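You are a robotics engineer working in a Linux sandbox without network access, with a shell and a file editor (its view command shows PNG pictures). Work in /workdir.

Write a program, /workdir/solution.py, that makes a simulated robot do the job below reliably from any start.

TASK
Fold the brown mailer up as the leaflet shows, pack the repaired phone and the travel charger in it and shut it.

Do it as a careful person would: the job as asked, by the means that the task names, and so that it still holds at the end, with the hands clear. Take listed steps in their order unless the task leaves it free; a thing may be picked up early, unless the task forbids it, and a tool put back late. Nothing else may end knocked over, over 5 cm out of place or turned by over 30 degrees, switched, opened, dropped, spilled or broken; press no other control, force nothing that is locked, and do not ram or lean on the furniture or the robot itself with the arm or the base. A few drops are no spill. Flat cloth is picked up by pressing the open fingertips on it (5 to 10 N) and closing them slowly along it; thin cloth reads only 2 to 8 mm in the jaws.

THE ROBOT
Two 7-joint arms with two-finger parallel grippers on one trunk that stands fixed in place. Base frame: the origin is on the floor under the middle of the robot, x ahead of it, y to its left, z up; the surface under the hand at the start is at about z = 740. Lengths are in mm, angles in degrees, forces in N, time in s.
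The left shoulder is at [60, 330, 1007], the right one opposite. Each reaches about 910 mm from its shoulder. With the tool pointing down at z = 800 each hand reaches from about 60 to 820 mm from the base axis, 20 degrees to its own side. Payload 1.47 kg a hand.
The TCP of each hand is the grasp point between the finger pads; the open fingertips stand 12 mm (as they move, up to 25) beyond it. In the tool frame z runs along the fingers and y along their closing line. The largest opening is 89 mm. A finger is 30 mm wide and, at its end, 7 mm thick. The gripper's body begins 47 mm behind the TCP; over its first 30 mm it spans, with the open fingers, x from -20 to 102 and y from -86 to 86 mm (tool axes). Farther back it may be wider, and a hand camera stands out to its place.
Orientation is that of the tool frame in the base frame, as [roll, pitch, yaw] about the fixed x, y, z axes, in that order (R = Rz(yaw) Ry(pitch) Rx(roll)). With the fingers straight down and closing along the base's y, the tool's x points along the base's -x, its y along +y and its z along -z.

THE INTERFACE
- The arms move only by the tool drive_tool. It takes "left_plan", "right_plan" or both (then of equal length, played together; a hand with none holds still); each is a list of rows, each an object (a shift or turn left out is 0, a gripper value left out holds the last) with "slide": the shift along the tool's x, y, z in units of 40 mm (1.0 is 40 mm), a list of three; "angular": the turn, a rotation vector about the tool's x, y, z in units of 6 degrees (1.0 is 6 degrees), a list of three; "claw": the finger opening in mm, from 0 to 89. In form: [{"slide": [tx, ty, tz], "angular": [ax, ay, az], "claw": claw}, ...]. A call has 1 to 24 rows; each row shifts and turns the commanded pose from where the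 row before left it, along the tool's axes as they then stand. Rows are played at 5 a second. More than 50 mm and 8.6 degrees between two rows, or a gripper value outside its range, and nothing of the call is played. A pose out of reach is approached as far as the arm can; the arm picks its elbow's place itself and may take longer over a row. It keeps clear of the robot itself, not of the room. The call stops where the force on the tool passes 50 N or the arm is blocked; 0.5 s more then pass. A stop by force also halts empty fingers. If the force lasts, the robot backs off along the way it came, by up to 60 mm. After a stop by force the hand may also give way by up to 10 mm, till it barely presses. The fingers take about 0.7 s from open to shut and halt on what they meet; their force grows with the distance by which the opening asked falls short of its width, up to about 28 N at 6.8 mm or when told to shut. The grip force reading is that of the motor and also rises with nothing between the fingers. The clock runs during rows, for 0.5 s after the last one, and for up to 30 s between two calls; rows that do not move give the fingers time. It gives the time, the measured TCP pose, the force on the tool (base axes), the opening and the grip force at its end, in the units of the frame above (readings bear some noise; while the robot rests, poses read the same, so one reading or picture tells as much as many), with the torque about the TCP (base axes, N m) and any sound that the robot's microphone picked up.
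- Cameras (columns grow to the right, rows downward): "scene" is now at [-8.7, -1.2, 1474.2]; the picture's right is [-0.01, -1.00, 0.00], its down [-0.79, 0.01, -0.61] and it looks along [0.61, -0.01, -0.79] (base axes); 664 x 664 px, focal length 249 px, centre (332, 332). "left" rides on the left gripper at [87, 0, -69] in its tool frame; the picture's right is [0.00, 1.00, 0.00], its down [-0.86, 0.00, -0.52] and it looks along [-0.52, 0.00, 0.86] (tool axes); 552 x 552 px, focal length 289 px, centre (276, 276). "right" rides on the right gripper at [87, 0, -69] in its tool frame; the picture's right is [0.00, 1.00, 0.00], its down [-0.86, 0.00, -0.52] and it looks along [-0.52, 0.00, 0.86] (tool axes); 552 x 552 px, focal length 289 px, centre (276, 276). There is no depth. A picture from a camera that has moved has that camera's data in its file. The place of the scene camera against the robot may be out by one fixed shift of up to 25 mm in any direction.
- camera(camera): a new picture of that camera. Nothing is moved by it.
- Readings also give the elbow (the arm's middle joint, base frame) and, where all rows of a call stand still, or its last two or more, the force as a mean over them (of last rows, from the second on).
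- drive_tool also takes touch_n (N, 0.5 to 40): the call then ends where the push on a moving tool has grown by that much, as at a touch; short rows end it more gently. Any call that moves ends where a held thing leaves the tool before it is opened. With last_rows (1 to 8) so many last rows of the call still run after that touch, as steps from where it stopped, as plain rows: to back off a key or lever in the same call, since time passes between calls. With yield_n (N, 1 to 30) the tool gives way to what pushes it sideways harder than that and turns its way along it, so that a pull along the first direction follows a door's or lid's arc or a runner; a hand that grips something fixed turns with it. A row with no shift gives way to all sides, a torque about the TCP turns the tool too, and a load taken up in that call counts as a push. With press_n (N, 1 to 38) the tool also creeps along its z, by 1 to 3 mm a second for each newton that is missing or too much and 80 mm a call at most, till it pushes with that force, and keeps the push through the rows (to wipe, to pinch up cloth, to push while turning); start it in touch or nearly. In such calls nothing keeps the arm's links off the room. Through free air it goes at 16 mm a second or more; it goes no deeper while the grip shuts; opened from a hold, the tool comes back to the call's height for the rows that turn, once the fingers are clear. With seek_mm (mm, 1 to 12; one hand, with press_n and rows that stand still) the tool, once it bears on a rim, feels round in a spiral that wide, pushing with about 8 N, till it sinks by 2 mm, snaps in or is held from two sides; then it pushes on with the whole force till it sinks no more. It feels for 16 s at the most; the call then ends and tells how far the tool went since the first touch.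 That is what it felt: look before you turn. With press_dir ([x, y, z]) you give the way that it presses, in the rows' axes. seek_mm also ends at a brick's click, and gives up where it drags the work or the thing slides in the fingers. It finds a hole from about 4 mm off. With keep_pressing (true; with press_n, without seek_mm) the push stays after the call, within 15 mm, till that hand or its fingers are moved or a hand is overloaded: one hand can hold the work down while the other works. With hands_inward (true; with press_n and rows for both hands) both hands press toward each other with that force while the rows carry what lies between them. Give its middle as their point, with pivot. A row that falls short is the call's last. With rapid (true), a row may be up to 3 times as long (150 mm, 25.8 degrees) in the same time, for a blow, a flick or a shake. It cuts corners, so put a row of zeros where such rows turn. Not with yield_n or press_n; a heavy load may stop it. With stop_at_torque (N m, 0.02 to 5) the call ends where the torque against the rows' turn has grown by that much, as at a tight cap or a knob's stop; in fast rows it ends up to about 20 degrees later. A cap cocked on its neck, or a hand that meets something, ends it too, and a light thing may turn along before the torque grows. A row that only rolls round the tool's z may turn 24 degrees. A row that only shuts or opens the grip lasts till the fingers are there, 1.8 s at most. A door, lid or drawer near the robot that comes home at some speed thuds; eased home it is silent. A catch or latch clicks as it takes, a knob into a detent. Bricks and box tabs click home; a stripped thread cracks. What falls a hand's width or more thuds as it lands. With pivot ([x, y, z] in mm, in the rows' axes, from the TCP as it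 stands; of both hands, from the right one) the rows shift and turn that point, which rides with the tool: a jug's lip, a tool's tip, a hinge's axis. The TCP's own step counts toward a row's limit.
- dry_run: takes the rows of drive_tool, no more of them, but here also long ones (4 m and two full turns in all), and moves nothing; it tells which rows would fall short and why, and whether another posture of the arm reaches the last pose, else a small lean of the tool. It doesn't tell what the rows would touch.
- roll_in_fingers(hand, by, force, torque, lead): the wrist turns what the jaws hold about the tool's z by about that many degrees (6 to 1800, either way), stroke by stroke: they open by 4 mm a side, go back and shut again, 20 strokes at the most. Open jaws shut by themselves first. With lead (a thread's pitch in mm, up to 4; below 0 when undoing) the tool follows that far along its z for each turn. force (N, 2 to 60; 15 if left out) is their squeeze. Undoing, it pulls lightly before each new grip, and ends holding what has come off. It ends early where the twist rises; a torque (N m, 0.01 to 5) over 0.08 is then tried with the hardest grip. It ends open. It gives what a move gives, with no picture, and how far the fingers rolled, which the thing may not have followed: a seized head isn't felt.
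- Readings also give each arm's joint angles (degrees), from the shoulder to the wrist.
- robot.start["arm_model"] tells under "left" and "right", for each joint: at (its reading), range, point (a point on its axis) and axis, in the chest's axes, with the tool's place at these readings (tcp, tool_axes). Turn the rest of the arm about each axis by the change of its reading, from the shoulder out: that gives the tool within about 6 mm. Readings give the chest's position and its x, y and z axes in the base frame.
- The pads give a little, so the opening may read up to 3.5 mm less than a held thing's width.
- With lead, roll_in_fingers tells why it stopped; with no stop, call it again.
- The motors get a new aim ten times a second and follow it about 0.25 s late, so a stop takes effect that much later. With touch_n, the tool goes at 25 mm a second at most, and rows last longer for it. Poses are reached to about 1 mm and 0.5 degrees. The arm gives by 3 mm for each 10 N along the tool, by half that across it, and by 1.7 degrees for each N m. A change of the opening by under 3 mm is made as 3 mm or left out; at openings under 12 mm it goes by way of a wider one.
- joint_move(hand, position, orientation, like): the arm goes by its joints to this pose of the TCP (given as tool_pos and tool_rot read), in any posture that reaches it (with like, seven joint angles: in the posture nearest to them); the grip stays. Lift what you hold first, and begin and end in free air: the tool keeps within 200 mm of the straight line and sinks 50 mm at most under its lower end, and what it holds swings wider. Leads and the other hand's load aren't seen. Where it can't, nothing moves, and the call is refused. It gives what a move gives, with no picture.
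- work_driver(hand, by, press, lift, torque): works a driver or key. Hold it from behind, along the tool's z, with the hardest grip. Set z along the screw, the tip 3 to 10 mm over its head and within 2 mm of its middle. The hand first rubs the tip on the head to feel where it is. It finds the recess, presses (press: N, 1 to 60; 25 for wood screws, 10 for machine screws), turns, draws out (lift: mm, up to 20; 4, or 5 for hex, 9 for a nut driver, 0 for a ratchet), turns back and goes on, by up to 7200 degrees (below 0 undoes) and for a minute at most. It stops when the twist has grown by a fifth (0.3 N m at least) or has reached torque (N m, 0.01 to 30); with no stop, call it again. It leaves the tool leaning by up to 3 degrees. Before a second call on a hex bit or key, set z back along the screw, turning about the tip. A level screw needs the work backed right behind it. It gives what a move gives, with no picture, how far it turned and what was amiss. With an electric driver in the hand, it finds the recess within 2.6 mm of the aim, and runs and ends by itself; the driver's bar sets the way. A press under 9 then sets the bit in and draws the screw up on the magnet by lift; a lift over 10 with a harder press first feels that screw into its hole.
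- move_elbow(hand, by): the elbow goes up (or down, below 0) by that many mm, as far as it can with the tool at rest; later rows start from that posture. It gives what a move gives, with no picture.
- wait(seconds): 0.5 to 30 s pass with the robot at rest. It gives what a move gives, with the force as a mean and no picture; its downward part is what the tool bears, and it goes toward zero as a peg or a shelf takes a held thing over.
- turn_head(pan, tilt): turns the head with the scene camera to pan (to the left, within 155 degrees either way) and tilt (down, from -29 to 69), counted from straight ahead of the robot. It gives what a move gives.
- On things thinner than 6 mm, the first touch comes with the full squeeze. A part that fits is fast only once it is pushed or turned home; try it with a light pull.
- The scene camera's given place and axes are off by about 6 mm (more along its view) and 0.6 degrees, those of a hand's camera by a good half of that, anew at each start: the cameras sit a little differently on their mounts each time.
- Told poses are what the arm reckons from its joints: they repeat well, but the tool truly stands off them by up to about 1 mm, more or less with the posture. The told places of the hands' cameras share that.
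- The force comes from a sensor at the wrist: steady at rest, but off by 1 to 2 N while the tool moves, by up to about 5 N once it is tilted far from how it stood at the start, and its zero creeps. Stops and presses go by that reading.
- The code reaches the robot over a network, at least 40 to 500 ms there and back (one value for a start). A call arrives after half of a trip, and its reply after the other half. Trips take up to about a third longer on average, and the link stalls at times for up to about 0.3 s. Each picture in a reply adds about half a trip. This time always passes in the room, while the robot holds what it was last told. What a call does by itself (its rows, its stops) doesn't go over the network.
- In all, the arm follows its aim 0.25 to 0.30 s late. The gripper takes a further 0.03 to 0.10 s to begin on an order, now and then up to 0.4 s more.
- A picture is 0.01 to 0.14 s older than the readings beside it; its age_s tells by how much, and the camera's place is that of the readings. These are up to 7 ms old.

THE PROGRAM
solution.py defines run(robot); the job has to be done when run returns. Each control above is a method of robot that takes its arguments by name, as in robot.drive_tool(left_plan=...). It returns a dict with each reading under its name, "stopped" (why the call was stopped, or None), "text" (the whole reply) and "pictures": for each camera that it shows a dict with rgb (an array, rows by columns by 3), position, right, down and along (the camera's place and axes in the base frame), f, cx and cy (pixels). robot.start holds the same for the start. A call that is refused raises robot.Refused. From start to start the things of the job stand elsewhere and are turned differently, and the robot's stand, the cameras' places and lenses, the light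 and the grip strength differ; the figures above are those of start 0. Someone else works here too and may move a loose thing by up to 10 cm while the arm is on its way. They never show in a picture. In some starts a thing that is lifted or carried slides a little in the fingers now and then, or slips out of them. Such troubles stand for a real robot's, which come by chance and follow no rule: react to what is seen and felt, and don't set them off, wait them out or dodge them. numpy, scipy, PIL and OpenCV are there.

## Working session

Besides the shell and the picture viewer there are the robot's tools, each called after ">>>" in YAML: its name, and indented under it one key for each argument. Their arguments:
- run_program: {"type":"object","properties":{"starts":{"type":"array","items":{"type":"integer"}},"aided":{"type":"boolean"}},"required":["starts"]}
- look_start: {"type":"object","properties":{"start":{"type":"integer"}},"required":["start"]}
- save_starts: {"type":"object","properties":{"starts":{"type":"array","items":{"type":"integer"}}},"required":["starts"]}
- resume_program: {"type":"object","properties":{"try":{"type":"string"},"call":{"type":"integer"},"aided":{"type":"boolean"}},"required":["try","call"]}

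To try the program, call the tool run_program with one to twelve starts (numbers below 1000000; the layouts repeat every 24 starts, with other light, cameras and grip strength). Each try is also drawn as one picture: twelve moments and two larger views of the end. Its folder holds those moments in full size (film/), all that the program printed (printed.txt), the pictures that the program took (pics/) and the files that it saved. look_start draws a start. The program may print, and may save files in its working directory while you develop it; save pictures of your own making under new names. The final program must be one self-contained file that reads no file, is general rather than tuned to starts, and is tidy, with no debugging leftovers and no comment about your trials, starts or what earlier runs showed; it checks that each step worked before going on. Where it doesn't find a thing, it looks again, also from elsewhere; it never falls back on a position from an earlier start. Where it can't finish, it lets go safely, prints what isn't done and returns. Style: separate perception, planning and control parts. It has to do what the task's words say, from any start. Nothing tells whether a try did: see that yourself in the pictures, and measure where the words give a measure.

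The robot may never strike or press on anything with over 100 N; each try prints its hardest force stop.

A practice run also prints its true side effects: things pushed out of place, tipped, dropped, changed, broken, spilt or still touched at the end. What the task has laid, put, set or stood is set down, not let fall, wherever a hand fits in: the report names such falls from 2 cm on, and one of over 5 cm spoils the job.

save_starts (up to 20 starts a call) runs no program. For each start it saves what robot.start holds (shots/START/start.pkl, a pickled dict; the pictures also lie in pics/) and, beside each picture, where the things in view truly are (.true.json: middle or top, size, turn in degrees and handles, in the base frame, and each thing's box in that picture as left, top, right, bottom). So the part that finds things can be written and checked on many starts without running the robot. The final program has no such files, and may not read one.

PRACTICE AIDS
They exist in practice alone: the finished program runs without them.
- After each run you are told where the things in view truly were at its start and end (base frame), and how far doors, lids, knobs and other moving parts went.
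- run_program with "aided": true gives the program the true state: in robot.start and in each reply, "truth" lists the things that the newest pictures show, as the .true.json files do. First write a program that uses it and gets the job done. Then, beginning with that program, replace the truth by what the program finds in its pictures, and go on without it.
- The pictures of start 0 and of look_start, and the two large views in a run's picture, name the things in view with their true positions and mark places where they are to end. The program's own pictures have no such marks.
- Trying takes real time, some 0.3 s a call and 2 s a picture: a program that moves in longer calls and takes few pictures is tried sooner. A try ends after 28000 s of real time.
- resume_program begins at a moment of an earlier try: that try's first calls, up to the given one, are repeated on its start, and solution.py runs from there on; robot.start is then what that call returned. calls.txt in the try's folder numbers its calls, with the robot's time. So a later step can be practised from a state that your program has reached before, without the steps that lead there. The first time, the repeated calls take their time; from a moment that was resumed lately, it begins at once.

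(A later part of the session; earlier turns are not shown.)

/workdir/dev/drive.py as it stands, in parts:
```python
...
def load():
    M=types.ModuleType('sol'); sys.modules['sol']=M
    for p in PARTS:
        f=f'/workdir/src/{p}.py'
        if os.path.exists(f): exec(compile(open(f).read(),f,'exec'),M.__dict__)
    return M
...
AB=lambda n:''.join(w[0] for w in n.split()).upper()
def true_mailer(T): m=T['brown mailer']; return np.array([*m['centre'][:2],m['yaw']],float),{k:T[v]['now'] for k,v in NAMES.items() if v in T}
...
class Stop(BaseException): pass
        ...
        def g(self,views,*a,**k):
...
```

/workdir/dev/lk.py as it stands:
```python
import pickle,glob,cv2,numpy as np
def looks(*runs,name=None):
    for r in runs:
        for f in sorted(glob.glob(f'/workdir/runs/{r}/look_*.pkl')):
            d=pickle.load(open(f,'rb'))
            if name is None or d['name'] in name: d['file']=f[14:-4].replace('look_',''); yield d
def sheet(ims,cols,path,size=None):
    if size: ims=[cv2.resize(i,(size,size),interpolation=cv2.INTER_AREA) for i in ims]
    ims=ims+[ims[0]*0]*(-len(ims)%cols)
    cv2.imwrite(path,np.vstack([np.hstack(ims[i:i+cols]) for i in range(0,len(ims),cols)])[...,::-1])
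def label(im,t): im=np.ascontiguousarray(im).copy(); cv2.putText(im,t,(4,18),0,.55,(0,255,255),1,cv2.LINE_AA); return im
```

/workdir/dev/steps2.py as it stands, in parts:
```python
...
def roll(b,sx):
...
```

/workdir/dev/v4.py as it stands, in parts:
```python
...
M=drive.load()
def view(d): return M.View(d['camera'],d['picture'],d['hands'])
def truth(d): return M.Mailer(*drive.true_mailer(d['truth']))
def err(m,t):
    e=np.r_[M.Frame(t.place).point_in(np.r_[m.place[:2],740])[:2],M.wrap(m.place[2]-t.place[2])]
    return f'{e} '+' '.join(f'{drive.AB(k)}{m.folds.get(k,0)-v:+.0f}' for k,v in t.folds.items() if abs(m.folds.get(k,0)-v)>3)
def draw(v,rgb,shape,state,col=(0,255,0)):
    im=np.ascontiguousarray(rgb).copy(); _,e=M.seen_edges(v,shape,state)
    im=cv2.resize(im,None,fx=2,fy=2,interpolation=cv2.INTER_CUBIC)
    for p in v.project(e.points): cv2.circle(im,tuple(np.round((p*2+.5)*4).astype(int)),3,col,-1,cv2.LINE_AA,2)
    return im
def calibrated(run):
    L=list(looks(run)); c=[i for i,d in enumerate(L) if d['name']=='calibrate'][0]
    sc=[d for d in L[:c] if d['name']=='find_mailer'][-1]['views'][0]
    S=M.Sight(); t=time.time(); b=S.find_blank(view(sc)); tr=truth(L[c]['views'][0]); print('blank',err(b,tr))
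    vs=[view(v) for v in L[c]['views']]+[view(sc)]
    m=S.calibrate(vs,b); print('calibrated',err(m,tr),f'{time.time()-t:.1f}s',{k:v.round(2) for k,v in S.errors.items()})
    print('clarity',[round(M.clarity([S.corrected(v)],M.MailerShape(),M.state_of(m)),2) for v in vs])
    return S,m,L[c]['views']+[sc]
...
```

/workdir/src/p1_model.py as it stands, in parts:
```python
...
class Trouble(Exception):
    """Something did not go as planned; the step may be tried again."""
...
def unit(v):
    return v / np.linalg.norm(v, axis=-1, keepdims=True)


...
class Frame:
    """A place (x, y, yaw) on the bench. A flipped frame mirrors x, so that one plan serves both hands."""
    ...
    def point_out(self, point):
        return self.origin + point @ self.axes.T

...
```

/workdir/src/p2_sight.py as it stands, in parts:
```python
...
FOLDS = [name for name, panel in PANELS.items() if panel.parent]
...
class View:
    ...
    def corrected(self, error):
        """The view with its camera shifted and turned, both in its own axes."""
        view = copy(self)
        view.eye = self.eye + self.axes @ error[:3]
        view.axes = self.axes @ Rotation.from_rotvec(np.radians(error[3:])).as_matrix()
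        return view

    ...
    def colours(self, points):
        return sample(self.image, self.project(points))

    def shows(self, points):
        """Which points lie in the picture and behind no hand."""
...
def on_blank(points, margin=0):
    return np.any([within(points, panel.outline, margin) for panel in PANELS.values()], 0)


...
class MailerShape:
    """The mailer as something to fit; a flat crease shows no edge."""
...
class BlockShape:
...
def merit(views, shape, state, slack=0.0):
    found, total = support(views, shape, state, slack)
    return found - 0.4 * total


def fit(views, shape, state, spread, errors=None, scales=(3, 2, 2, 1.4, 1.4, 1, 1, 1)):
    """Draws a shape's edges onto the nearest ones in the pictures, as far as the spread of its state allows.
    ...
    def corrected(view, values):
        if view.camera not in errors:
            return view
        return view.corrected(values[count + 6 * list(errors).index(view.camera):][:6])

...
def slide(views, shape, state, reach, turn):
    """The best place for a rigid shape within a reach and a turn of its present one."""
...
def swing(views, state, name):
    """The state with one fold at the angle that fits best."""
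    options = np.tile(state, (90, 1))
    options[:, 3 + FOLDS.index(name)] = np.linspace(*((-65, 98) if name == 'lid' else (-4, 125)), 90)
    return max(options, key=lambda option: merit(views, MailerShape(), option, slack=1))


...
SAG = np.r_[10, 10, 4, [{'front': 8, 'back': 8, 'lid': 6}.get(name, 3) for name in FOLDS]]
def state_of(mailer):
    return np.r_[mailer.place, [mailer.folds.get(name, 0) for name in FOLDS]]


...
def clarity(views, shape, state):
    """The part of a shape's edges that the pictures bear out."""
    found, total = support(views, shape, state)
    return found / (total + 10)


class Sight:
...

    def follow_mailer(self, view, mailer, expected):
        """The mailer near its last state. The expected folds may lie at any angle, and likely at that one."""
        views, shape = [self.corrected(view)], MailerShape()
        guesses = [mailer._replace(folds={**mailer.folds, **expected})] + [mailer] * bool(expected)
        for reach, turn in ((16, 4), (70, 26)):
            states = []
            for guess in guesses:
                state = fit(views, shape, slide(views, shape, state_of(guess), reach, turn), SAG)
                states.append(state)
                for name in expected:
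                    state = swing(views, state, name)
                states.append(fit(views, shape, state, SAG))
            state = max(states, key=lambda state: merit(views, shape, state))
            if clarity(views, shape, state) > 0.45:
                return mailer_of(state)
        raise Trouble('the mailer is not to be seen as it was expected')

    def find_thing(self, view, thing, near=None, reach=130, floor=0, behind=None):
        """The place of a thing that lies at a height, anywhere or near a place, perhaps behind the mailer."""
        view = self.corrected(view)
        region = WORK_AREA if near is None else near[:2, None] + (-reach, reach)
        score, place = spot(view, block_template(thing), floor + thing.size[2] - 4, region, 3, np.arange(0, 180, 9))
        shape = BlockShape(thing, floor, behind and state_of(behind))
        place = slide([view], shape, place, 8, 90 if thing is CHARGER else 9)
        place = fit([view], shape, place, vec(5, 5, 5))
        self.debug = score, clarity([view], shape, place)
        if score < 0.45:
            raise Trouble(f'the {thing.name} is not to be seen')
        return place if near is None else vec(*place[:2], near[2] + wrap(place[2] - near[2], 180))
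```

View /workdir/dev/a.png

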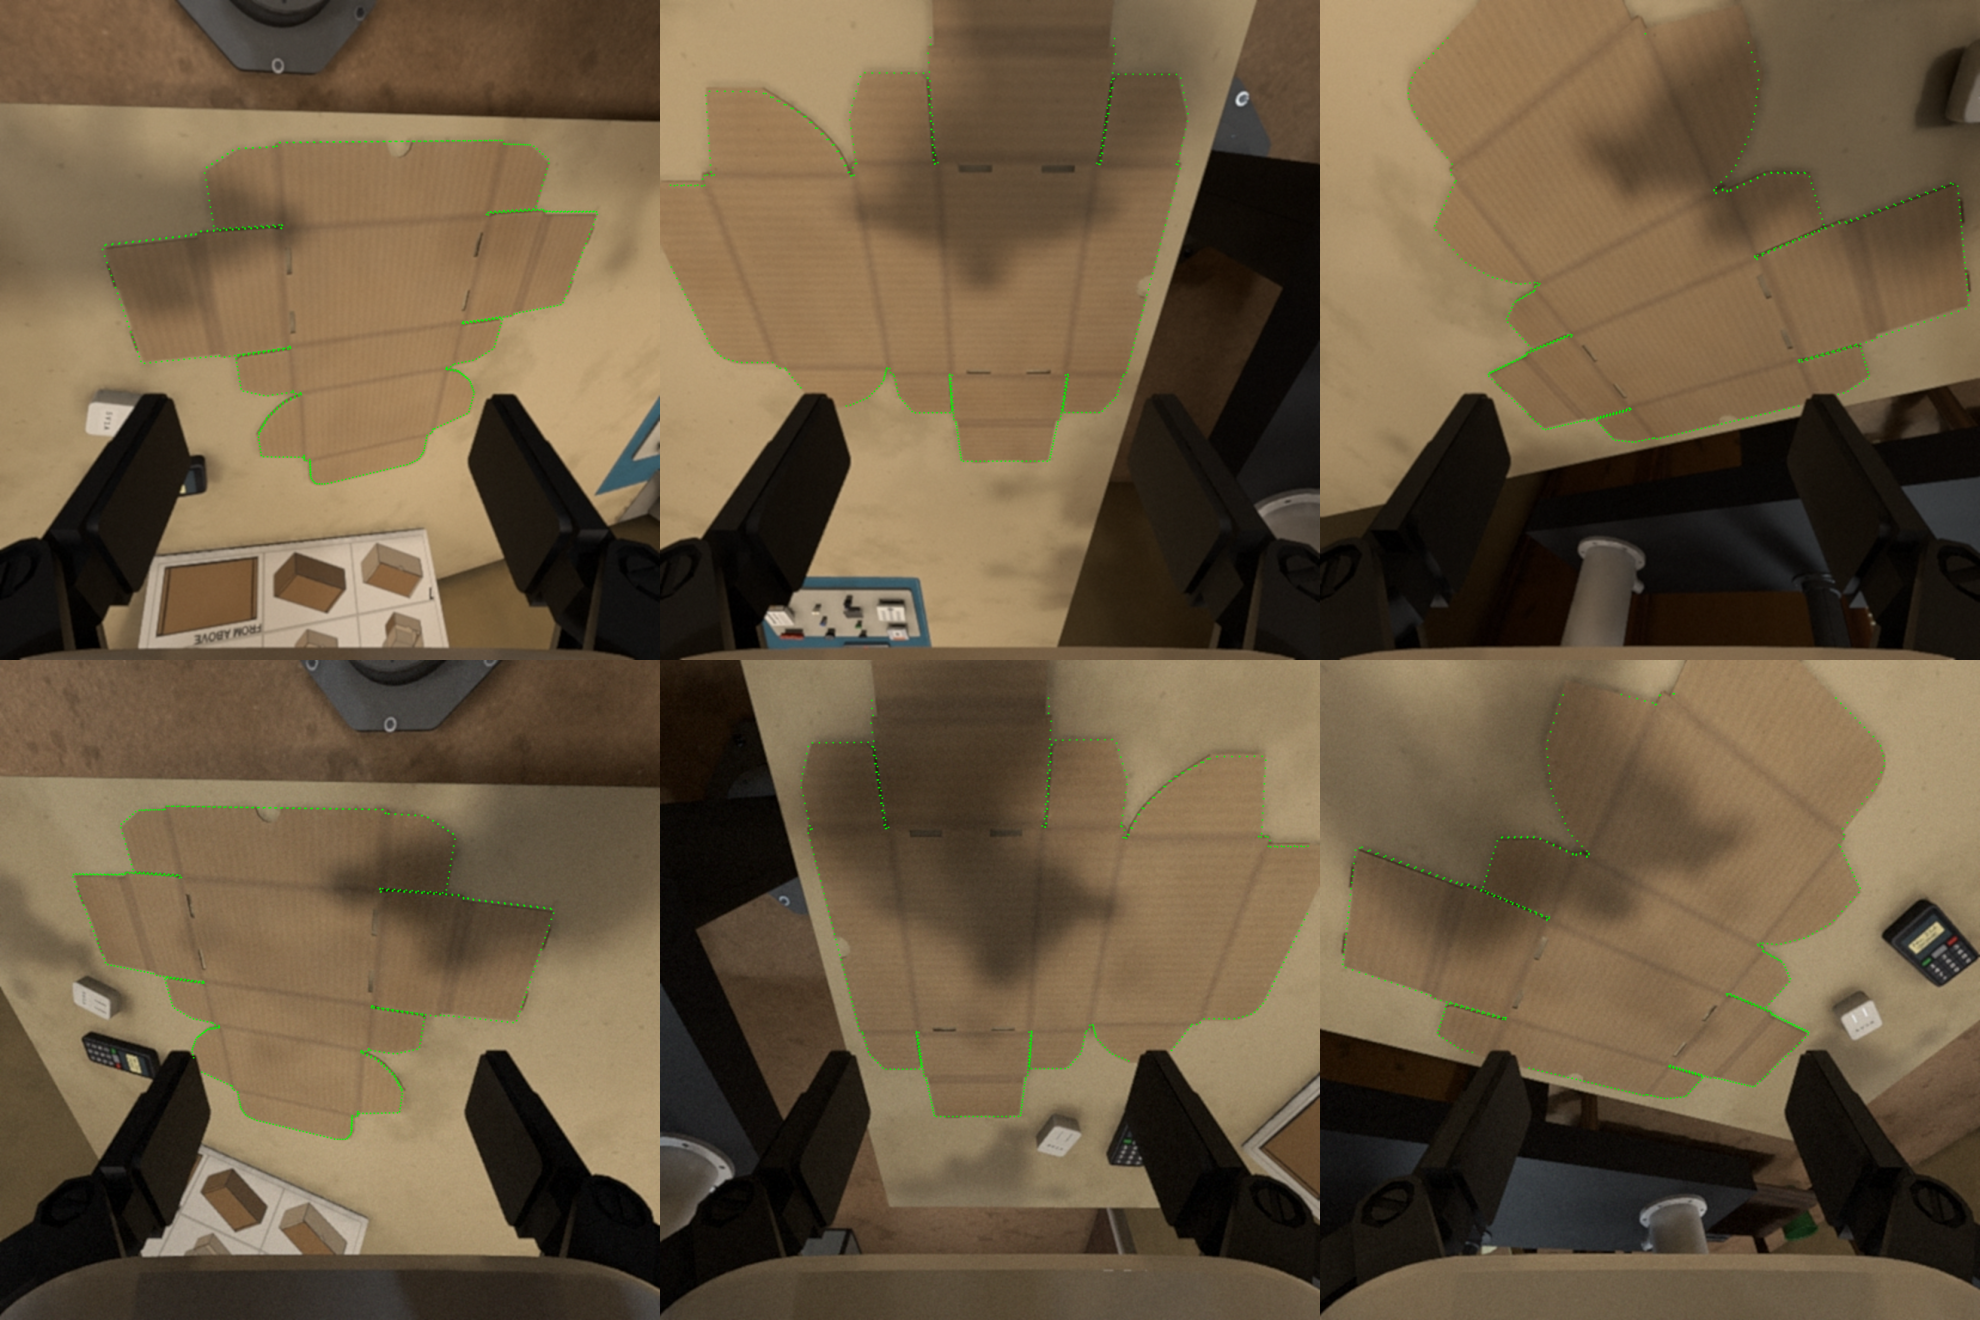

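```bash
cd /workdir/dev; cat > v5.py <<'E'
from v4 import *
EXP={'069_start3/034':{'back':17},'069_start3/036':{'back':51},'069_start3/037':{'back':80},'069_start3/039':{'front':46},'069_start3/040':{'front':84},'070_start3/001':{'front':84},
'070_start3/003':{'right back ear':85,'right front ear':85},'070_start3/005':{'left back ear':85,'left front ear':85},'070_start3/006':{'front':85},
'070_start3/008':{'right outer':90,'right top':80,'right inner':99},'070_start3/010':{'left outer':90,'left top':80,'left inner':99},
'070_start3/012':{'left wing':91},'070_start3/014':{'right wing':91},'070_start3/016':{'lid':-43,'tuck':86},'070_start3/027':{'lid':91,'tuck':88}}
if __name__=='__main__':
  S,m,_=calibrated('069_start3'); ims=[]
  for d in looks('069_start3','070_start3',name=['follow_mailer']):
    v=d['views'][0]; V=view(v); t=time.time(); tr=truth(v)
    try: m=S.follow_mailer(V,m,EXP.get(d['file'],{})); ok=''
    except M.Trouble: m=tr; ok='LOST'
    sh=M.MailerShape(); cv=[S.corrected(V)]
    print(d['file'][-3:],ok,err(m,tr),f'cl {M.clarity(cv,sh,M.state_of(m)):.2f} true {M.clarity(cv,sh,M.state_of(tr)):.2f} {time.time()-t:.1f}s')
    ims.append(label(cv2.resize(draw(cv[0],v['picture']['rgb'],sh,M.state_of(m)),(660,660),interpolation=cv2.INTER_AREA),d['file'][-3:]))
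  pickle.dump(ims,open('/tmp/ims.pkl','wb'))
E
python v5.py
```

```text
blank [ 7.5  6.  -0.2] 
calibrated [ 0.7 -0.4 -0.1]  2.3s {'scene': array([-5.9,  2.9, 13.6, -0.3, -0.1, -0.1]), 'left': array([ 1.6, -3.3,  0.7,  0. , -0.3,  0.2]), 'right': array([-1.1, -1.8,  0.4, -0. ,  0.2,  0. ])}
clarity [np.float64(0.67), np.float64(0.71), np.float64(0.7), np.float64(0.66), np.float64(0.62), np.float64(0.62), np.float64(0.68)]
033  [ 1.1 -0.3 -0.1]  cl 0.72 true 0.66 0.5s
034  [1.8 9.4 0.7] B-25 L+8 RFE+3 cl 0.53 true 0.21 1.7s
035  [ 0.6 -0.6  1. ] B-25 L+8 RFE+3 cl 0.58 true 0.70 0.5s
036  [ 2.  -0.1 -0.4] LW+3 RFE+5 cl 0.69 true 0.61 1.7s
037  [ 2.   0.1 -0.3] RFE+6 cl 0.73 true 0.68 1.8s
038  [ 2.  -0.1  0.3] RFE+8 cl 0.70 true 0.59 0.5s
039  [ 2.7 -0.  -0. ] L-3 cl 0.75 true 0.59 1.8s
040  [3.3 0.4 0.7]  cl 0.76 true 0.63 1.8s
001  [3.3 0.6 0.4] L-4 T-3 RW+3 cl 0.75 true 0.65 1.8s
002  [ 3.  -0.2  0.2] L-3 T-4 LW+3 RW+3 cl 0.77 true 0.69 0.6s
003  [2.9 0.3 0.1] F+7 L-5 T-4 LW+4 RFE+3 RW+3 cl 0.73 true 0.74 2.6s
004  [-0.4  1.9  0.1] T-5 LW+4 RW+4 cl 0.78 true 0.75 0.6s
005  [1.2 1.8 0.6] L-4 T-6 LW+3 RW+6 cl 0.79 true 0.73 2.6s
006  [ 0.3  1.5 -0.1] B+3 L-7 T-7 RW+6 cl 0.73 true 0.71 1.9s
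007  [1.9 0.2 0.2] B-6 L-19 T-6 RW+6 cl 0.69 true 0.68 0.6s
008  [ 2.5 -0.4 -0.2] F-5 B-5 L-23 T-6 RFE-3 RBE-4 RT+6 RW+6 cl 0.63 true 0.70 3.5s
009  [ 0.8  0.6 -0.2] F-7 L-25 T-6 RBE-4 RT+4 RW+5 cl 0.62 true 0.72 0.6s
010  [-1.   1.2  0.1] F-11 B+4 L-26 T-7 LFE-4 LT-18 LI+23 LW+3 RBE-4 RT+4 RW+5 cl 0.61 true 0.72 3.7s
011  [-0.3 -0.8  0.4] F-8 B+3 L-25 T-7 LFE-4 LT-18 LI+23 LW+4 RBE-4 RT+4 RW+6 cl 0.64 true 0.76 0.6s
012  [-0.8  0.6 -0.1] F-7 L-22 T-7 LFE-3 LT-18 LI+23 LW+5 RBE-4 RT+3 RW+6 cl 0.62 true 0.76 2.0s
013  [2.7 0.5 0.2] F-7 B+5 L-22 T-6 LFE-3 LT-16 LI+24 LW+4 RFE-3 RT+3 RW+5 cl 0.61 true 0.73 0.6s
014  [ 1.1 -0.4  0.6] F-7 B+7 L-23 T-7 LFE-3 LO+3 LT-16 LI+24 LW+4 RFE-4 RT+3 cl 0.63 true 0.74 2.1s
015  [ 1.3 -0.7  0.6] F-7 B+7 L-24 T-7 LT-17 LI+24 LW+4 RFE-5 cl 0.61 true 0.76 0.6s
016  [0.7 7.3 0.3] F-8 B+7 L-6 LT-17 LI+23 RFE-6 cl 0.81 true 0.82 3.1s
021  [2.5 0.6 0.1] LBE+4 LT-18 LI+22 RFE-5 cl 0.84 true 0.83 6.0s
025  [ 1.6 -0.2  0.5] LBE+3 LO+5 LT-19 LI+22 RFE-4 cl 0.86 true 0.85 0.7s
026  [ 0.7  0.7 -0.2] LFE-3 LBE+4 LT-19 LI+22 RFE-4 cl 0.82 true 0.80 0.6s
027  [ 0.5  0.1 -0. ] L-5 LFE-4 LBE+4 LT-19 LI+22 RFE-4 cl 0.80 true 0.70 3.1s
```

```bash
cd /workdir/dev; python - <<'E'
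from lk import *
ims=pickle.load(open('/tmp/ims.pkl','rb'))
sheet([ims[i] for i in (1,2,7,14,17,23)],3,'a.png')
import drive
for d in looks('069_start3','070_start3','064_start12',name=['follow_mailer']):
    T=d['views'][0]['truth']; p,f=drive.true_mailer(T); print(d['file'],p,T['brown mailer']['tilt'],T['brown mailer']['centre'][2],' '.join(f'{drive.AB(k)}={v:.0f}' for k,v in f.items() if abs(v)>1))
E
```

```text
069_start3/033 [455.  -8. -89.] 0 742.0 
069_start3/034 [458.  -7. -88.] 17 758.0 B=17 LO=1 RO=1
069_start3/035 [456.  -9. -89.] 0 741.0 B=18
069_start3/036 [455.  -7. -88.] 0 742.0 B=51 T=1
069_start3/037 [455.  -7. -88.] 0 742.0 B=80 L=1 T=1
069_start3/038 [452.  -7. -88.] 0 741.0 B=79 L=1 T=1
069_start3/039 [453.  -7. -87.] 0 741.0 F=46 B=79 L=1 T=1
069_start3/040 [452.  -8. -87.] 0 741.0 F=67 B=79 L=1 T=1 LFE=-1 RFE=-1
070_start3/001 [451. -11. -88.] 0 741.0 F=84 B=74 T=1 LFE=-1 LBE=-1 RFE=-1 RBE=-1
070_start3/002 [451. -11. -88.] 0 741.0 F=83 B=73 T=1 LFE=-1 LBE=-1 RFE=-1 RBE=-1
070_start3/003 [451. -11. -88.] 0 741.0 F=76 B=72 T=1 LFE=-1 RFE=86 RBE=84
070_start3/004 [447.  -8. -88.] 0 741.0 F=76 B=72 T=1 LFE=-1 RFE=86 RBE=84
070_start3/005 [447.  -8. -88.] 0 741.0 F=76 B=72 T=1 LFE=87 LBE=84 RFE=86 RBE=84
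070_start3/006 [452.  -8. -90.] 0 741.0 F=84 B=72 T=1 LFE=87 LBE=84 RFE=86 RBE=84
070_start3/007 [450. -10. -90.] 0 742.0 F=84 B=85 L=3 LFE=87 LBE=84 RFE=86 RBE=84
070_start3/008 [451. -11. -90.] 1 743.0 F=88 B=87 L=2 LFE=87 LBE=84 LT=1 RFE=90 RBE=90 RO=90 RT=80 RI=99
070_start3/009 [453. -11. -90.] 0 741.0 F=88 B=88 LFE=87 LBE=84 LT=1 RFE=90 RBE=90 RO=90 RT=81 RI=100
070_start3/010 [449. -15. -90.] 0 742.0 F=89 B=89 LFE=90 LBE=90 LO=90 LT=80 LI=99 RFE=90 RBE=90 RO=90 RT=81 RI=100
070_start3/011 [449. -17. -90.] 0 742.0 F=90 B=89 LFE=90 LBE=90 LO=90 LT=80 LI=99 RFE=90 RBE=90 RO=90 RT=81 RI=99
070_start3/012 [449. -18. -90.] 0 742.0 F=90 B=89 L=-1 LFE=90 LBE=90 LO=90 LT=80 LI=99 LW=91 RFE=90 RBE=90 RO=90 RT=81 RI=99
070_start3/013 [448. -19. -90.] 0 742.0 F=90 B=89 LFE=90 LBE=90 LO=90 LT=80 LI=99 LW=91 RFE=90 RBE=90 RO=90 RT=81 RI=99
070_start3/014 [448. -17. -90.] 0 742.0 F=90 B=89 L=-1 LFE=90 LBE=90 LO=90 LT=80 LI=99 LW=91 RFE=90 RBE=90 RO=90 RT=81 RI=99 RW=91
070_start3/015 [448. -17. -90.] 0 741.0 F=90 B=89 L=-1 LFE=90 LBE=90 LO=90 LT=80 LI=99 LW=91 RFE=90 RBE=90 RO=90 RT=81 RI=99 RW=91
070_start3/016 [446. -17. -90.] 0 742.0 F=90 B=90 L=-43 T=86 LFE=90 LBE=90 LO=90 LT=80 LI=99 LW=91 RFE=90 RBE=90 RO=90 RT=81 RI=99 RW=91
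070_start3/021 [450.  30. -70.] 0 741.0 F=90 B=90 L=-40 T=86 LFE=90 LBE=90 LO=90 LT=80 LI=99 LW=90 RFE=90 RBE=90 RO=90 RT=81 RI=98 RW=91
070_start3/025 [449.  31. -70.] 0 741.0 F=90 B=90 L=-40 T=86 LFE=90 LBE=90 LO=90 LT=80 LI=99 LW=90 RFE=90 RBE=90 RO=90 RT=81 RI=98 RW=91
070_start3/026 [449.  31. -70.] 0 741.0 F=90 B=90 L=-40 T=86 LFE=90 LBE=90 LO=90 LT=80 LI=99 LW=90 RFE=90 RBE=90 RO=90 RT=81 RI=98 RW=91
070_start3/027 [449.  31. -70.] 0 741.0 F=89 B=91 L=91 T=89 LFE=90 LBE=90 LO=90 LT=80 LI=99 LW=90 RFE=90 RBE=90 RO=90 RT=81 RI=98 RW=91
064_start12/033 [456.  -8. -89.] 0 742.0 
064_start12/034 [455.  -6. -89.] 17 759.0 B=17 LO=1 RO=1
064_start12/035 [452.  -7. -89.] 0 741.0 B=18
064_start12/036 [451.  -5. -89.] 0 742.0 B=51 T=1
064_start12/037 [451.  -5. -89.] 0 742.0 B=80 L=1 T=1
064_start12/038 [448.  -5. -89.] 0 741.0 B=80 L=1 T=1
064_start12/039 [448.  -5. -89.] 0 741.0 B=80 L=1 T=1
```

View /workdir/dev/a.png

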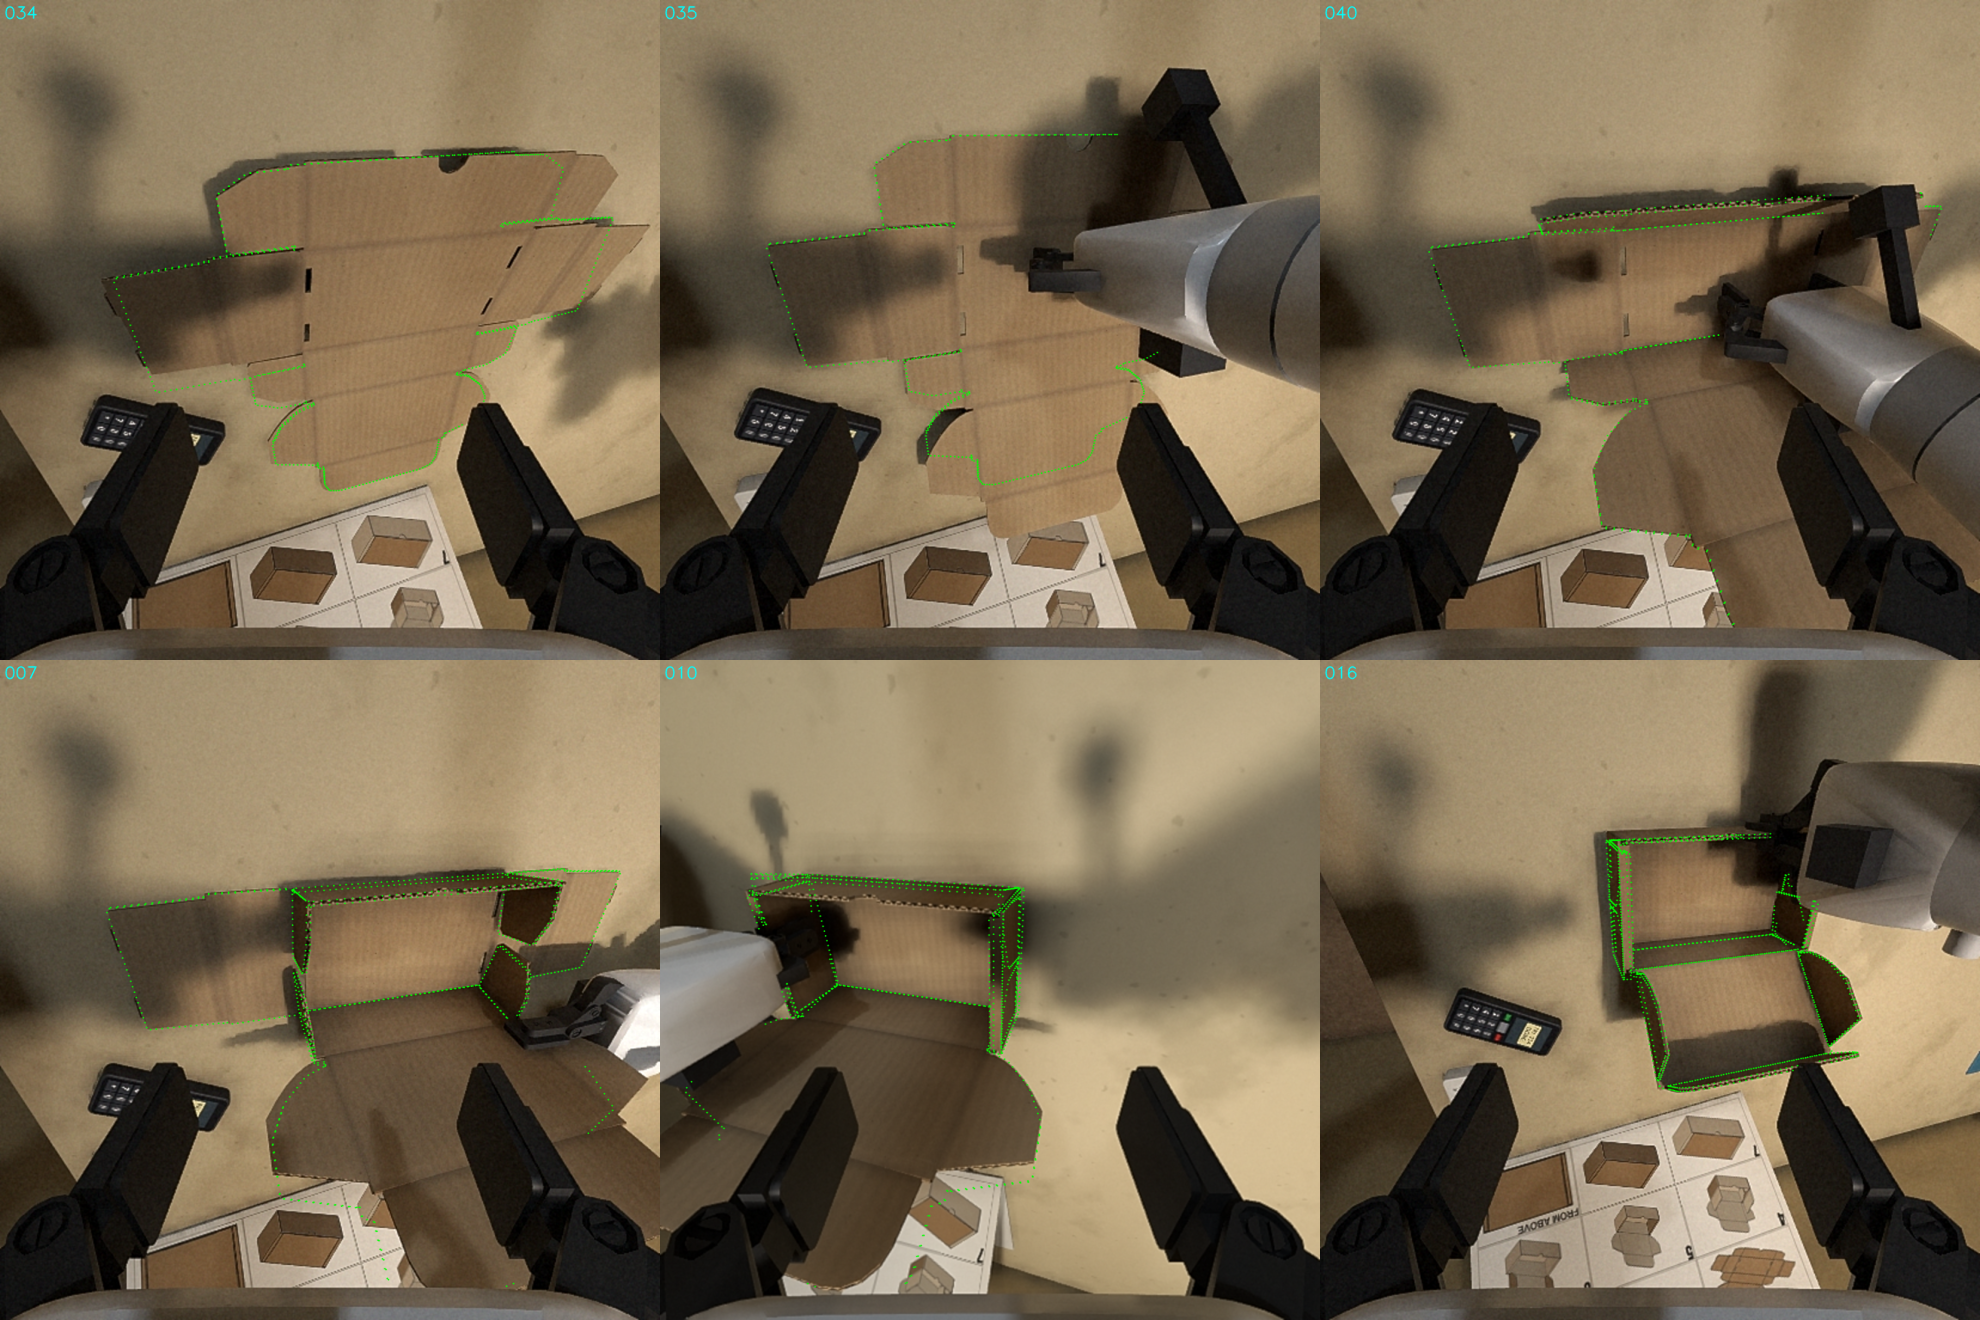

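```bash
cd /workdir/dev; python - <<'E'
import re
p='/workdir/src/p2_sight.py'; s=open(p).read()
a=s.index('    def follow_mailer'); b=s.index('    def find_thing')
s=s[:a]+'''    def follow_mailer(self, view, mailer, expected):
        """The mailer near its last state. The expected folds may lie at any angle, and likely at that one."""
        views, shape = [self.corrected(view)], MailerShape()
        guesses = [mailer._replace(folds={**mailer.folds, **expected})] + [mailer] * bool(expected)
        for reach, turn in ((16, 4), (70, 26)):
            states = []
            for guess in guesses:
                state = slide(views, shape, state_of(guess), reach, turn)
                states.append(fit(views, shape, state, SAG))
                if expected:
                    state[:3] = states[-1][:3]
                    for name in expected:
                        state = swing(views, state, name)
                    states.append(fit(views, shape, state, SAG))
            merits = [merit(views, shape, state) for state in states]
            self.debug = merits, states
            merits[0] += 0.1 * abs(merits[0])
            state = states[np.argmax(merits)]
            if clarity(views, shape, state) > 0.5:
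                return Mailer(state[:3], {**mailer.folds, **{name: state[3 + FOLDS.index(name)] for name in expected}})
        raise Trouble('the mailer is not to be seen as it was expected')

'''+s[b:]
open(p,'w').write(s)
E
cat > v5.py <<'E'
from v4 import *
TR={'front':89,'back':89}
EXP={'069_start3/035':{'back':18},'069_start3/036':{'back':51},'069_start3/037':{'back':80},'069_start3/039':{'front':46},'069_start3/040':{'front':84},'070_start3/001':{'front':84},
'070_start3/003':{'right back ear':85,'right front ear':85,'front':76,'back':74},'070_start3/005':{'left back ear':85,'left front ear':85,'front':76},'070_start3/006':{'front':85},
'070_start3/007':{'back':86},
'070_start3/008':{'right outer':90,'right top':80,'right inner':99},'070_start3/010':{'left outer':90,'left top':80,'left inner':99},
'070_start3/012':{'left wing':91},'070_start3/014':{'right wing':91},'070_start3/015':{'lid':0,'tuck':0},'070_start3/016':{'lid':-43,'tuck':86},'070_start3/026':{'lid':-43},'070_start3/027':{'lid':91}}
if __name__=='__main__':
  S,m,_=calibrated('069_start3'); ims=[]; prev=None
  for d in looks('069_start3','070_start3',name=['follow_mailer']):
    if d['file'][-5:]=='3/034': continue
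    v=d['views'][0]; V=view(v); t=time.time(); tr=truth(v); ex=EXP.get(d['file'],{})
    if 'right outer' in ex or 'left outer' in ex: m=m._replace(folds={**m.folds,**TR})
    neg=''
    if ex and prev and len(sys.argv)>1:
        try: n=S.follow_mailer(prev[0],prev[1],ex); neg=' NEG '+err(n,prev[2])+str(np.round(S.debug[0]))
        except M.Trouble: neg=' NEG LOST'
    try: m=S.follow_mailer(V,m,ex); ok=''
    except M.Trouble: m=tr; ok='LOST'
    sh=M.MailerShape(); cv=[S.corrected(V)]; prev=V,m,tr
    print(d['file'][-3:],ok,err(m,tr),f'cl {M.clarity(cv,sh,S.debug[1][np.argmax(S.debug[0])]):.2f}',np.round(S.debug[0]),f'{time.time()-t:.1f}s',neg)
    ims.append(label(cv2.resize(draw(cv[0],v['picture']['rgb'],sh,S.debug[1][np.argmax(S.debug[0])]),(660,660),interpolation=cv2.INTER_AREA),d['file'][-3:]))
  pickle.dump(ims,open('/tmp/ims.pkl','wb'))
E
python v5.py neg
```

```text
blank [ 7.5  6.  -0.2] 
calibrated [ 0.7 -0.4 -0.1]  2.2s {'scene': array([-5.9,  2.9, 13.6, -0.3, -0.1, -0.1]), 'left': array([ 1.6, -3.3,  0.7,  0. , -0.3,  0.2]), 'right': array([-1.1, -1.8,  0.4, -0. ,  0.2,  0. ])}
clarity [np.float64(0.67), np.float64(0.71), np.float64(0.7), np.float64(0.66), np.float64(0.62), np.float64(0.62), np.float64(0.68)]
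033  [ 1.1 -0.4 -0.1]  cl 0.71 [181.] 0.3s 
035  [1.2 0.  0.6]  cl 0.70 [135. 123.  81. 122.] 3.0s  NEG [ 1.1 -0.4 -0.1] [123. 163. 164. 162.]
036  [ 1.9 -0.1 -0.4]  cl 0.68 [167. 152.  77. 152.] 3.1s  NEG [1.1 0.  0.6] [ 50. 122. 124. 123.]
037  [ 1.6  0.2 -0.3]  cl 0.74 [218. 198.  88. 198.] 3.2s  NEG [ 1.9 -0.1 -0.4] [ 39. 152. 152. 152.]
038  [ 2.4 -0.   0.4]  cl 0.69 [160.] 0.3s 
039  [ 3.2 -0.1  0. ]  cl 0.75 [212. 192.  60. 193.] 3.1s  NEG [ 1.9 -0.   0.4] [ 69. 101. 135. 139.]
040  [3.1 0.7 0.4]  cl 0.76 [106. 186. 104. 186.] 3.1s  NEG [ 3.  -0.1  0. ] [ 82. 150. 185. 191.]
001  [1.7 0.4 0.3] B+6 cl 0.63 [135. 126. 118. 115.] 2.9s  NEG [3.1 0.7 0.4] [115. 186. 184. 186.]
002  [ 1.4 -0.4  0.2] B+7 cl 0.70 [214.] 0.3s 
003  [ 2.8  0.1 -0. ]  cl 0.82 [289. 264. 116. 263.] 7.0s  NEG [ 3.2 -0.3  0.2] [169. 243. 194. 240.]
004  [-0.2  1.6  0.2]  cl 0.78 [264.] 0.3s 
005  [1.3 1.6 0.7]  cl 0.77 [284. 259. 202. 260.] 5.9s  NEG [-0.3  1.5  0.2] [194. 231. 240. 233.]
006  [ 0.4  1.5 -0.1]  cl 0.71 [228. 211. 194. 211.] 3.5s  NEG [1.1 1.7 0.6] [214. 262. 234. 260.]
007  [2.  0.2 0.1] L-3 cl 0.77 [331. 313. 247. 314.] 3.6s  NEG [ 0.4  1.5 -0. ] [154. 213. 210. 212.]
008  [ 1.9 -0.3 -0.1] RBE-4 cl 0.78 [339. 323. 223. 292.] 7.0s  NEG [ 2.4 -0.1 -0. ] L-3 RO+84 RT+85 RI+98[300. 316. 313. 313.]
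009  [ 0.9  0.4 -0. ] RBE-4 cl 0.75 [283.] 0.3s 
010  [-0.9  1.1 -0.1] LBE-4 RBE-4 cl 0.75 [298. 296. 182. 230.] 7.2s  NEG [ 0.8  0.5 -0.1] RBE-4[261. 252. 262. 261.]
011  [-0.7  0.6 -0.2] LBE-4 RBE-4 cl 0.75 [235.] 0.3s 
012  [ 0.3  0.8 -0.2] LBE-4 RBE-4 cl 0.74 [231. 210. 171. 213.] 4.1s  NEG [-0.7  0.6 -0.4] LBE-4 LW+3 RBE-4[194. 220. 215. 220.]
013  [2.9 0.4 0.4] LBE-4 RBE-4 cl 0.80 [283.] 0.3s 
014  [ 1.8 -0.4  0.6] LBE-4 RBE-4 cl 0.82 [300. 275. 227. 275.] 3.9s  NEG [2.8 0.4 0.5] LBE-4 RBE-4[243. 261. 258. 261.]
015  [ 1.6 -0.3  0.5] LBE-4 RBE-4 cl 0.82 [298. 271. 270. 271.] 5.5s  NEG [ 2.1 -0.4  0.6] LBE-4 RBE-4[299. 275. 272. 275.]
016  [ 1.1 -0.6  0.3] LBE-4 RBE-4 cl 0.86 [385. 351. 134. 353.] 5.8s  NEG [ 1.7 -0.3  0.5] LBE-4 RBE-4[130. 271. 275. 270.]
021  [ 2.4 -0.1  0.1] LBE-4 RBE-4 cl 0.88 [453.] 4.9s 
025  [ 1.1 -0.3  0.4] LBE-4 RBE-4 cl 0.88 [480.] 0.4s 
026  [ 1.1  0.8 -0.1] LBE-4 RBE-4 cl 0.82 [399. 359. 363. 360.] 4.2s  NEG [ 1.1 -0.3  0.4] LBE-4 RBE-4[481. 441. 438. 441.]
027  [ 0.8 -0.1  0. ] LBE-4 RBE-4 cl 0.77 [287. 257. 145. 259.] 4.1s  NEG [ 1.   0.8 -0.1] LBE-4 RBE-4[264. 362. 364. 359.]
```

```bash
cd /workdir/dev; cat > v6.py <<'E'
from v4 import *
from collections import defaultdict
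res=defaultdict(list)
for run in('069_start3','069_start12','064_start12'):
    S,m,D=calibrated(run); st=M.state_of(m); F=M.Frame(m.place)
    for d in D[:6]:
        v=S.corrected(view(d))
        for name,p in M.PANELS.items():
            if 'left' in name: continue
            o=np.array(p.outline,float)
            for sg in ((1,-1) if 'right' in name else (1,)):
              for k,(a,b) in enumerate(zip(o,np.roll(o,-1,0))):
                dirn=M.unit(b-a); n=np.array([dirn[1],-dirn[0]]); n*=np.sign(n@(a-o.mean(0)))
                pts=np.linspace(a,b,12)[1:-1]
                if M.on_blank(np.r_[pts[5]+5*n,0][None])[0]: continue
                offs=np.arange(-6,6.01,.25)
                P=pts[:,None]+offs[:,None]*n; P=P*(sg,1); P=F.point_out(np.concatenate([P,np.full(P.shape[:2]+(1,),2.7)],-1))
                if not v.shows(P[:,24]).all(): continue
                nw=F.axes@np.r_[n*(sg,1),0]; facing=(v.eye-P[5,24])@nw>0
                c=v.colours(P).mean(0); g=np.linalg.norm(np.gradient(c,axis=0),axis=1); gw=np.abs(np.gradient(c[:,1]))
                res[(name,k,tuple(a),tuple(b))].append((offs[g.argmax()],facing,sg,offs[gw.argmax()]))
for k,r in res.items():
    r=np.array(r); f=r[:,1]>0
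    print(k[0],[float(x) for x in k[2]],[float(x) for x in k[3]],'away',np.sort(r[~f,0]),'facing',np.sort(r[f,0]))
E
python v6.py | grep -v '^cl\|^blank\|^cal'
```

```text
front [-95.0, -117.0] [95.0, -117.0] away [-0.5 -0.2  0.   0.   0.2  0.5  0.5  0.5] facing [-0.2 -0.2 -0.2  0.5  0.8  1. ]
tuck [80.0, 227.2] [80.0, 262.0] away [1.5 1.5 1.8 1.8 1.8 2.5 2.8 2.8 3.8] facing [2.2 2.5 3.5 3.8]
tuck [80.0, 262.0] [74.0, 276.0] away [1.2 1.5 1.5 1.5 1.8 1.8 2.  2.2 2.5 2.8 2.8 3.8] facing []
tuck [74.0, 276.0] [60.0, 281.5] away [0.  0.  0.  0.2 0.2 0.5 0.5 0.8 1.2 2.2 2.2 2.5] facing []
tuck [60.0, 281.5] [-60.0, 281.5] away [-0.2  0.2  0.2  1.2  1.5  2. ] facing []
tuck [-60.0, 281.5] [-74.0, 276.0] away [0.2 0.5 0.5 0.8 0.8 1.2 1.2 1.5 1.5 1.5 2.5 2.8] facing []
tuck [-74.0, 276.0] [-80.0, 262.0] away [1.  1.2 1.8 1.8 2.  2.  2.5 2.8 3.  3.  3.  4. ] facing []
tuck [-80.0, 262.0] [-80.0, 227.2] away [1.  1.  1.2 1.5 2.  2.2 2.2 3.  3. ] facing [2.  2.5 4.  4. ]
right front ear [147.0, -59.5] [147.0, -101.0] away [-0.8 -0.8 -0.8 -0.8 -0.5 -0.2 -0.2 -0.2 -0.2 -0.2  0.   0.   0.   0.2  0.2  0.2  0.2  0.5  0.5  0.5  0.5  0.8  0.8  1.   1.   1.   1.   1.   1.   1.2  1.2  1.2  1.2  1.5  1.5  1.8] facing []
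right front ear [147.0, -101.0] [124.0, -113.4] away [-2.2 -2.  -1.8 -1.5 -1.5 -1.5 -1.5 -1.5 -1.2 -1.2 -1.2 -1.2 -1.2 -1.  -1.  -1.  -1.  -1.  -1.  -0.8 -0.8 -0.8 -0.8 -0.5 -0.5 -0.2  0.   0.2  0.5  0.5] facing [-1.8 -1.2 -1.   0.   0.   0.2]
right front ear [124.0, -113.4] [95.0, -114.4] away [-0.8 -0.5 -0.2 -0.2  0.   0.   0.   0.2  0.2  0.2  0.2  0.5  0.5  0.5  0.5  0.8  0.8  1.5  2. ] facing [-0.5 -0.5  0.   0.   0.2  0.2  0.5  0.8  1.   1.2  1.2  1.2]
right back ear [147.0, 59.5] [147.0, 101.0] away [-1.  -1.  -1.  -1.  -0.8 -0.8 -0.5 -0.5 -0.2 -0.2 -0.2  0.   0.   0.2  0.2  0.2  0.2  0.2  0.2  0.2  0.5  0.5  0.5  0.8  0.8  0.8  1.   1.   1.   1.2  1.2  1.2  1.2  1.5  1.8  2.2] facing []
right back ear [147.0, 101.0] [124.0, 113.4] away [-1.8 -1.2 -1.2 -1.2 -1.2 -1.2 -1.2 -1.2 -1.  -1.  -1.  -1.  -1.  -1.  -1.  -1.  -1.  -0.8 -0.8 -0.8 -0.8 -0.8 -0.8 -0.5 -0.5 -0.5 -0.2  0.2  0.5  0.8] facing [-1.8 -0.5 -0.2 -0.2  0.   0. ]
right back ear [124.0, 113.4] [95.0, 114.4] away [-0.2  0.   0.2  0.2  0.2  0.2  0.2  0.5  0.5  0.5  0.8  0.8  0.8  0.8  0.8  0.8  1.   1.   1.   1.   1.5  1.8  1.8  5.8] facing [0.2 1.2 1.2 1.2 1.5 1.5 2.2 2.2 2.2 2.5 2.5 2.8]
right top [159.3, -56.0] [166.1, -56.0] away [-4.  -4.  -3.5 -3.2 -3.2 -3.  -3.  -2.8 -2.8 -2.8 -2.8 -2.5 -2.5 -2.5 -2.5 -2.5 -2.  -2.  -2.  -2.  -1.8 -1.8 -1.5] facing [-2.5 -2.5 -2.  -2.  -2.  -1.8 -1.8 -1.5 -1.2 -1.2 -1.2 -1. ]
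right top [166.1, 56.0] [159.3, 56.0] away [-3.5 -3.  -3.  -2.8 -2.5 -2.5 -2.5 -2.5 -2.2 -2.2 -2.2 -2.2 -2.  -2.  -2.  -2.  -1.8 -1.8 -1.8 -1.8 -1.2 -1.2 -0.5] facing [-1.5 -1.2 -1.2 -1.  -1.  -1.  -0.2  0.   0.   0.2  0.2  0.2]
right inner [166.1, -55.5] [226.3, -52.5] away [-3.  -3.  -2.8 -2.8 -2.8 -2.5 -2.2 -2.  -2.  -2.  -1.8 -1.5 -1.2 -1.2 -1.2 -1.2 -1.  -0.8] facing [-2.2 -2.  -1.8 -1.8 -1.5 -1.2 -1.2 -1.  -0.8 -0.8 -0.8 -0.5]
right inner [226.3, -52.5] [226.3, 52.5] away [-1.5 -1.2 -0.2 -0.2  0.   0.   0.2  0.2  0.5  0.8  0.8  1.   1.2  1.2  1.2  1.2  1.2  1.5  1.8  1.8  2.   2.   2.2  2.2  2.5  2.5  2.8  3.2  3.2] facing []
right inner [226.3, 52.5] [166.1, 55.5] away [-2.2 -2.  -2.  -2.  -2.  -2.  -2.  -1.8 -1.8 -1.8 -1.5 -1.5 -1.5 -1.2 -0.8 -0.8 -0.5 -0.2] facing [-1.  -0.8 -0.5 -0.5 -0.5 -0.5  0.2  0.2  0.5  0.8  0.8  0.8]
right wing [87.0, 120.5] [105.0, 127.0] away [-0.5 -0.2  0.   0.   0.8  0.8  0.8  1.   1.2  1.2  3.2  4. ] facing [1.  1.  1.2 1.2 1.5 1.8 1.8 2.  2.  2.2 2.5 2.5 2.5 2.5 2.5 2.5 2.5 2.8 2.8 3.  3.5 4.2 4.5 4.8]
right wing [105.0, 127.0] [125.0, 145.0] away [-0.2 -0.2  0.5  0.5  0.8  0.8  0.8  0.8  0.8  1.   1.   1.   1.2  1.2  1.2  1.2  1.5  2. ] facing [1.  1.  1.2 1.2 1.5 1.8 2.  2.  2.  2.  2.2 2.5 2.5 2.5 3.  3.8 4.2 4.2]
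right wing [125.0, 145.0] [137.0, 168.0] away [-0.5  0.2  0.2  0.2  0.5  0.5  0.8  1.   1.   1.   1.   1.2  1.2  1.2  1.2  1.5  1.5  1.5  1.5  1.8  2.   2.2  2.2  2.5] facing [2.  2.2 2.2 2.2 2.5 2.8 2.8 3.  3.2 4.  4.2 4.5]
right wing [137.0, 168.0] [137.0, 203.0] away [0.2 0.5 0.5 1.  1.  1.2 1.2 1.5 1.5 1.5 1.8 1.8 1.8 2.  2.  2.  2.2 2.2 2.2 2.2 2.8 3.  3.2] facing []
right wing [137.0, 203.0] [87.0, 220.0] away [-0.5 -0.2 -0.2 -0.2 -0.2 -0.2 -0.2  0.   0.   0.   0.2  0.2  0.2  0.2  0.2  0.2  0.2  0.5  0.5  0.5  0.8  1.5  1.8  2. ] facing []
```

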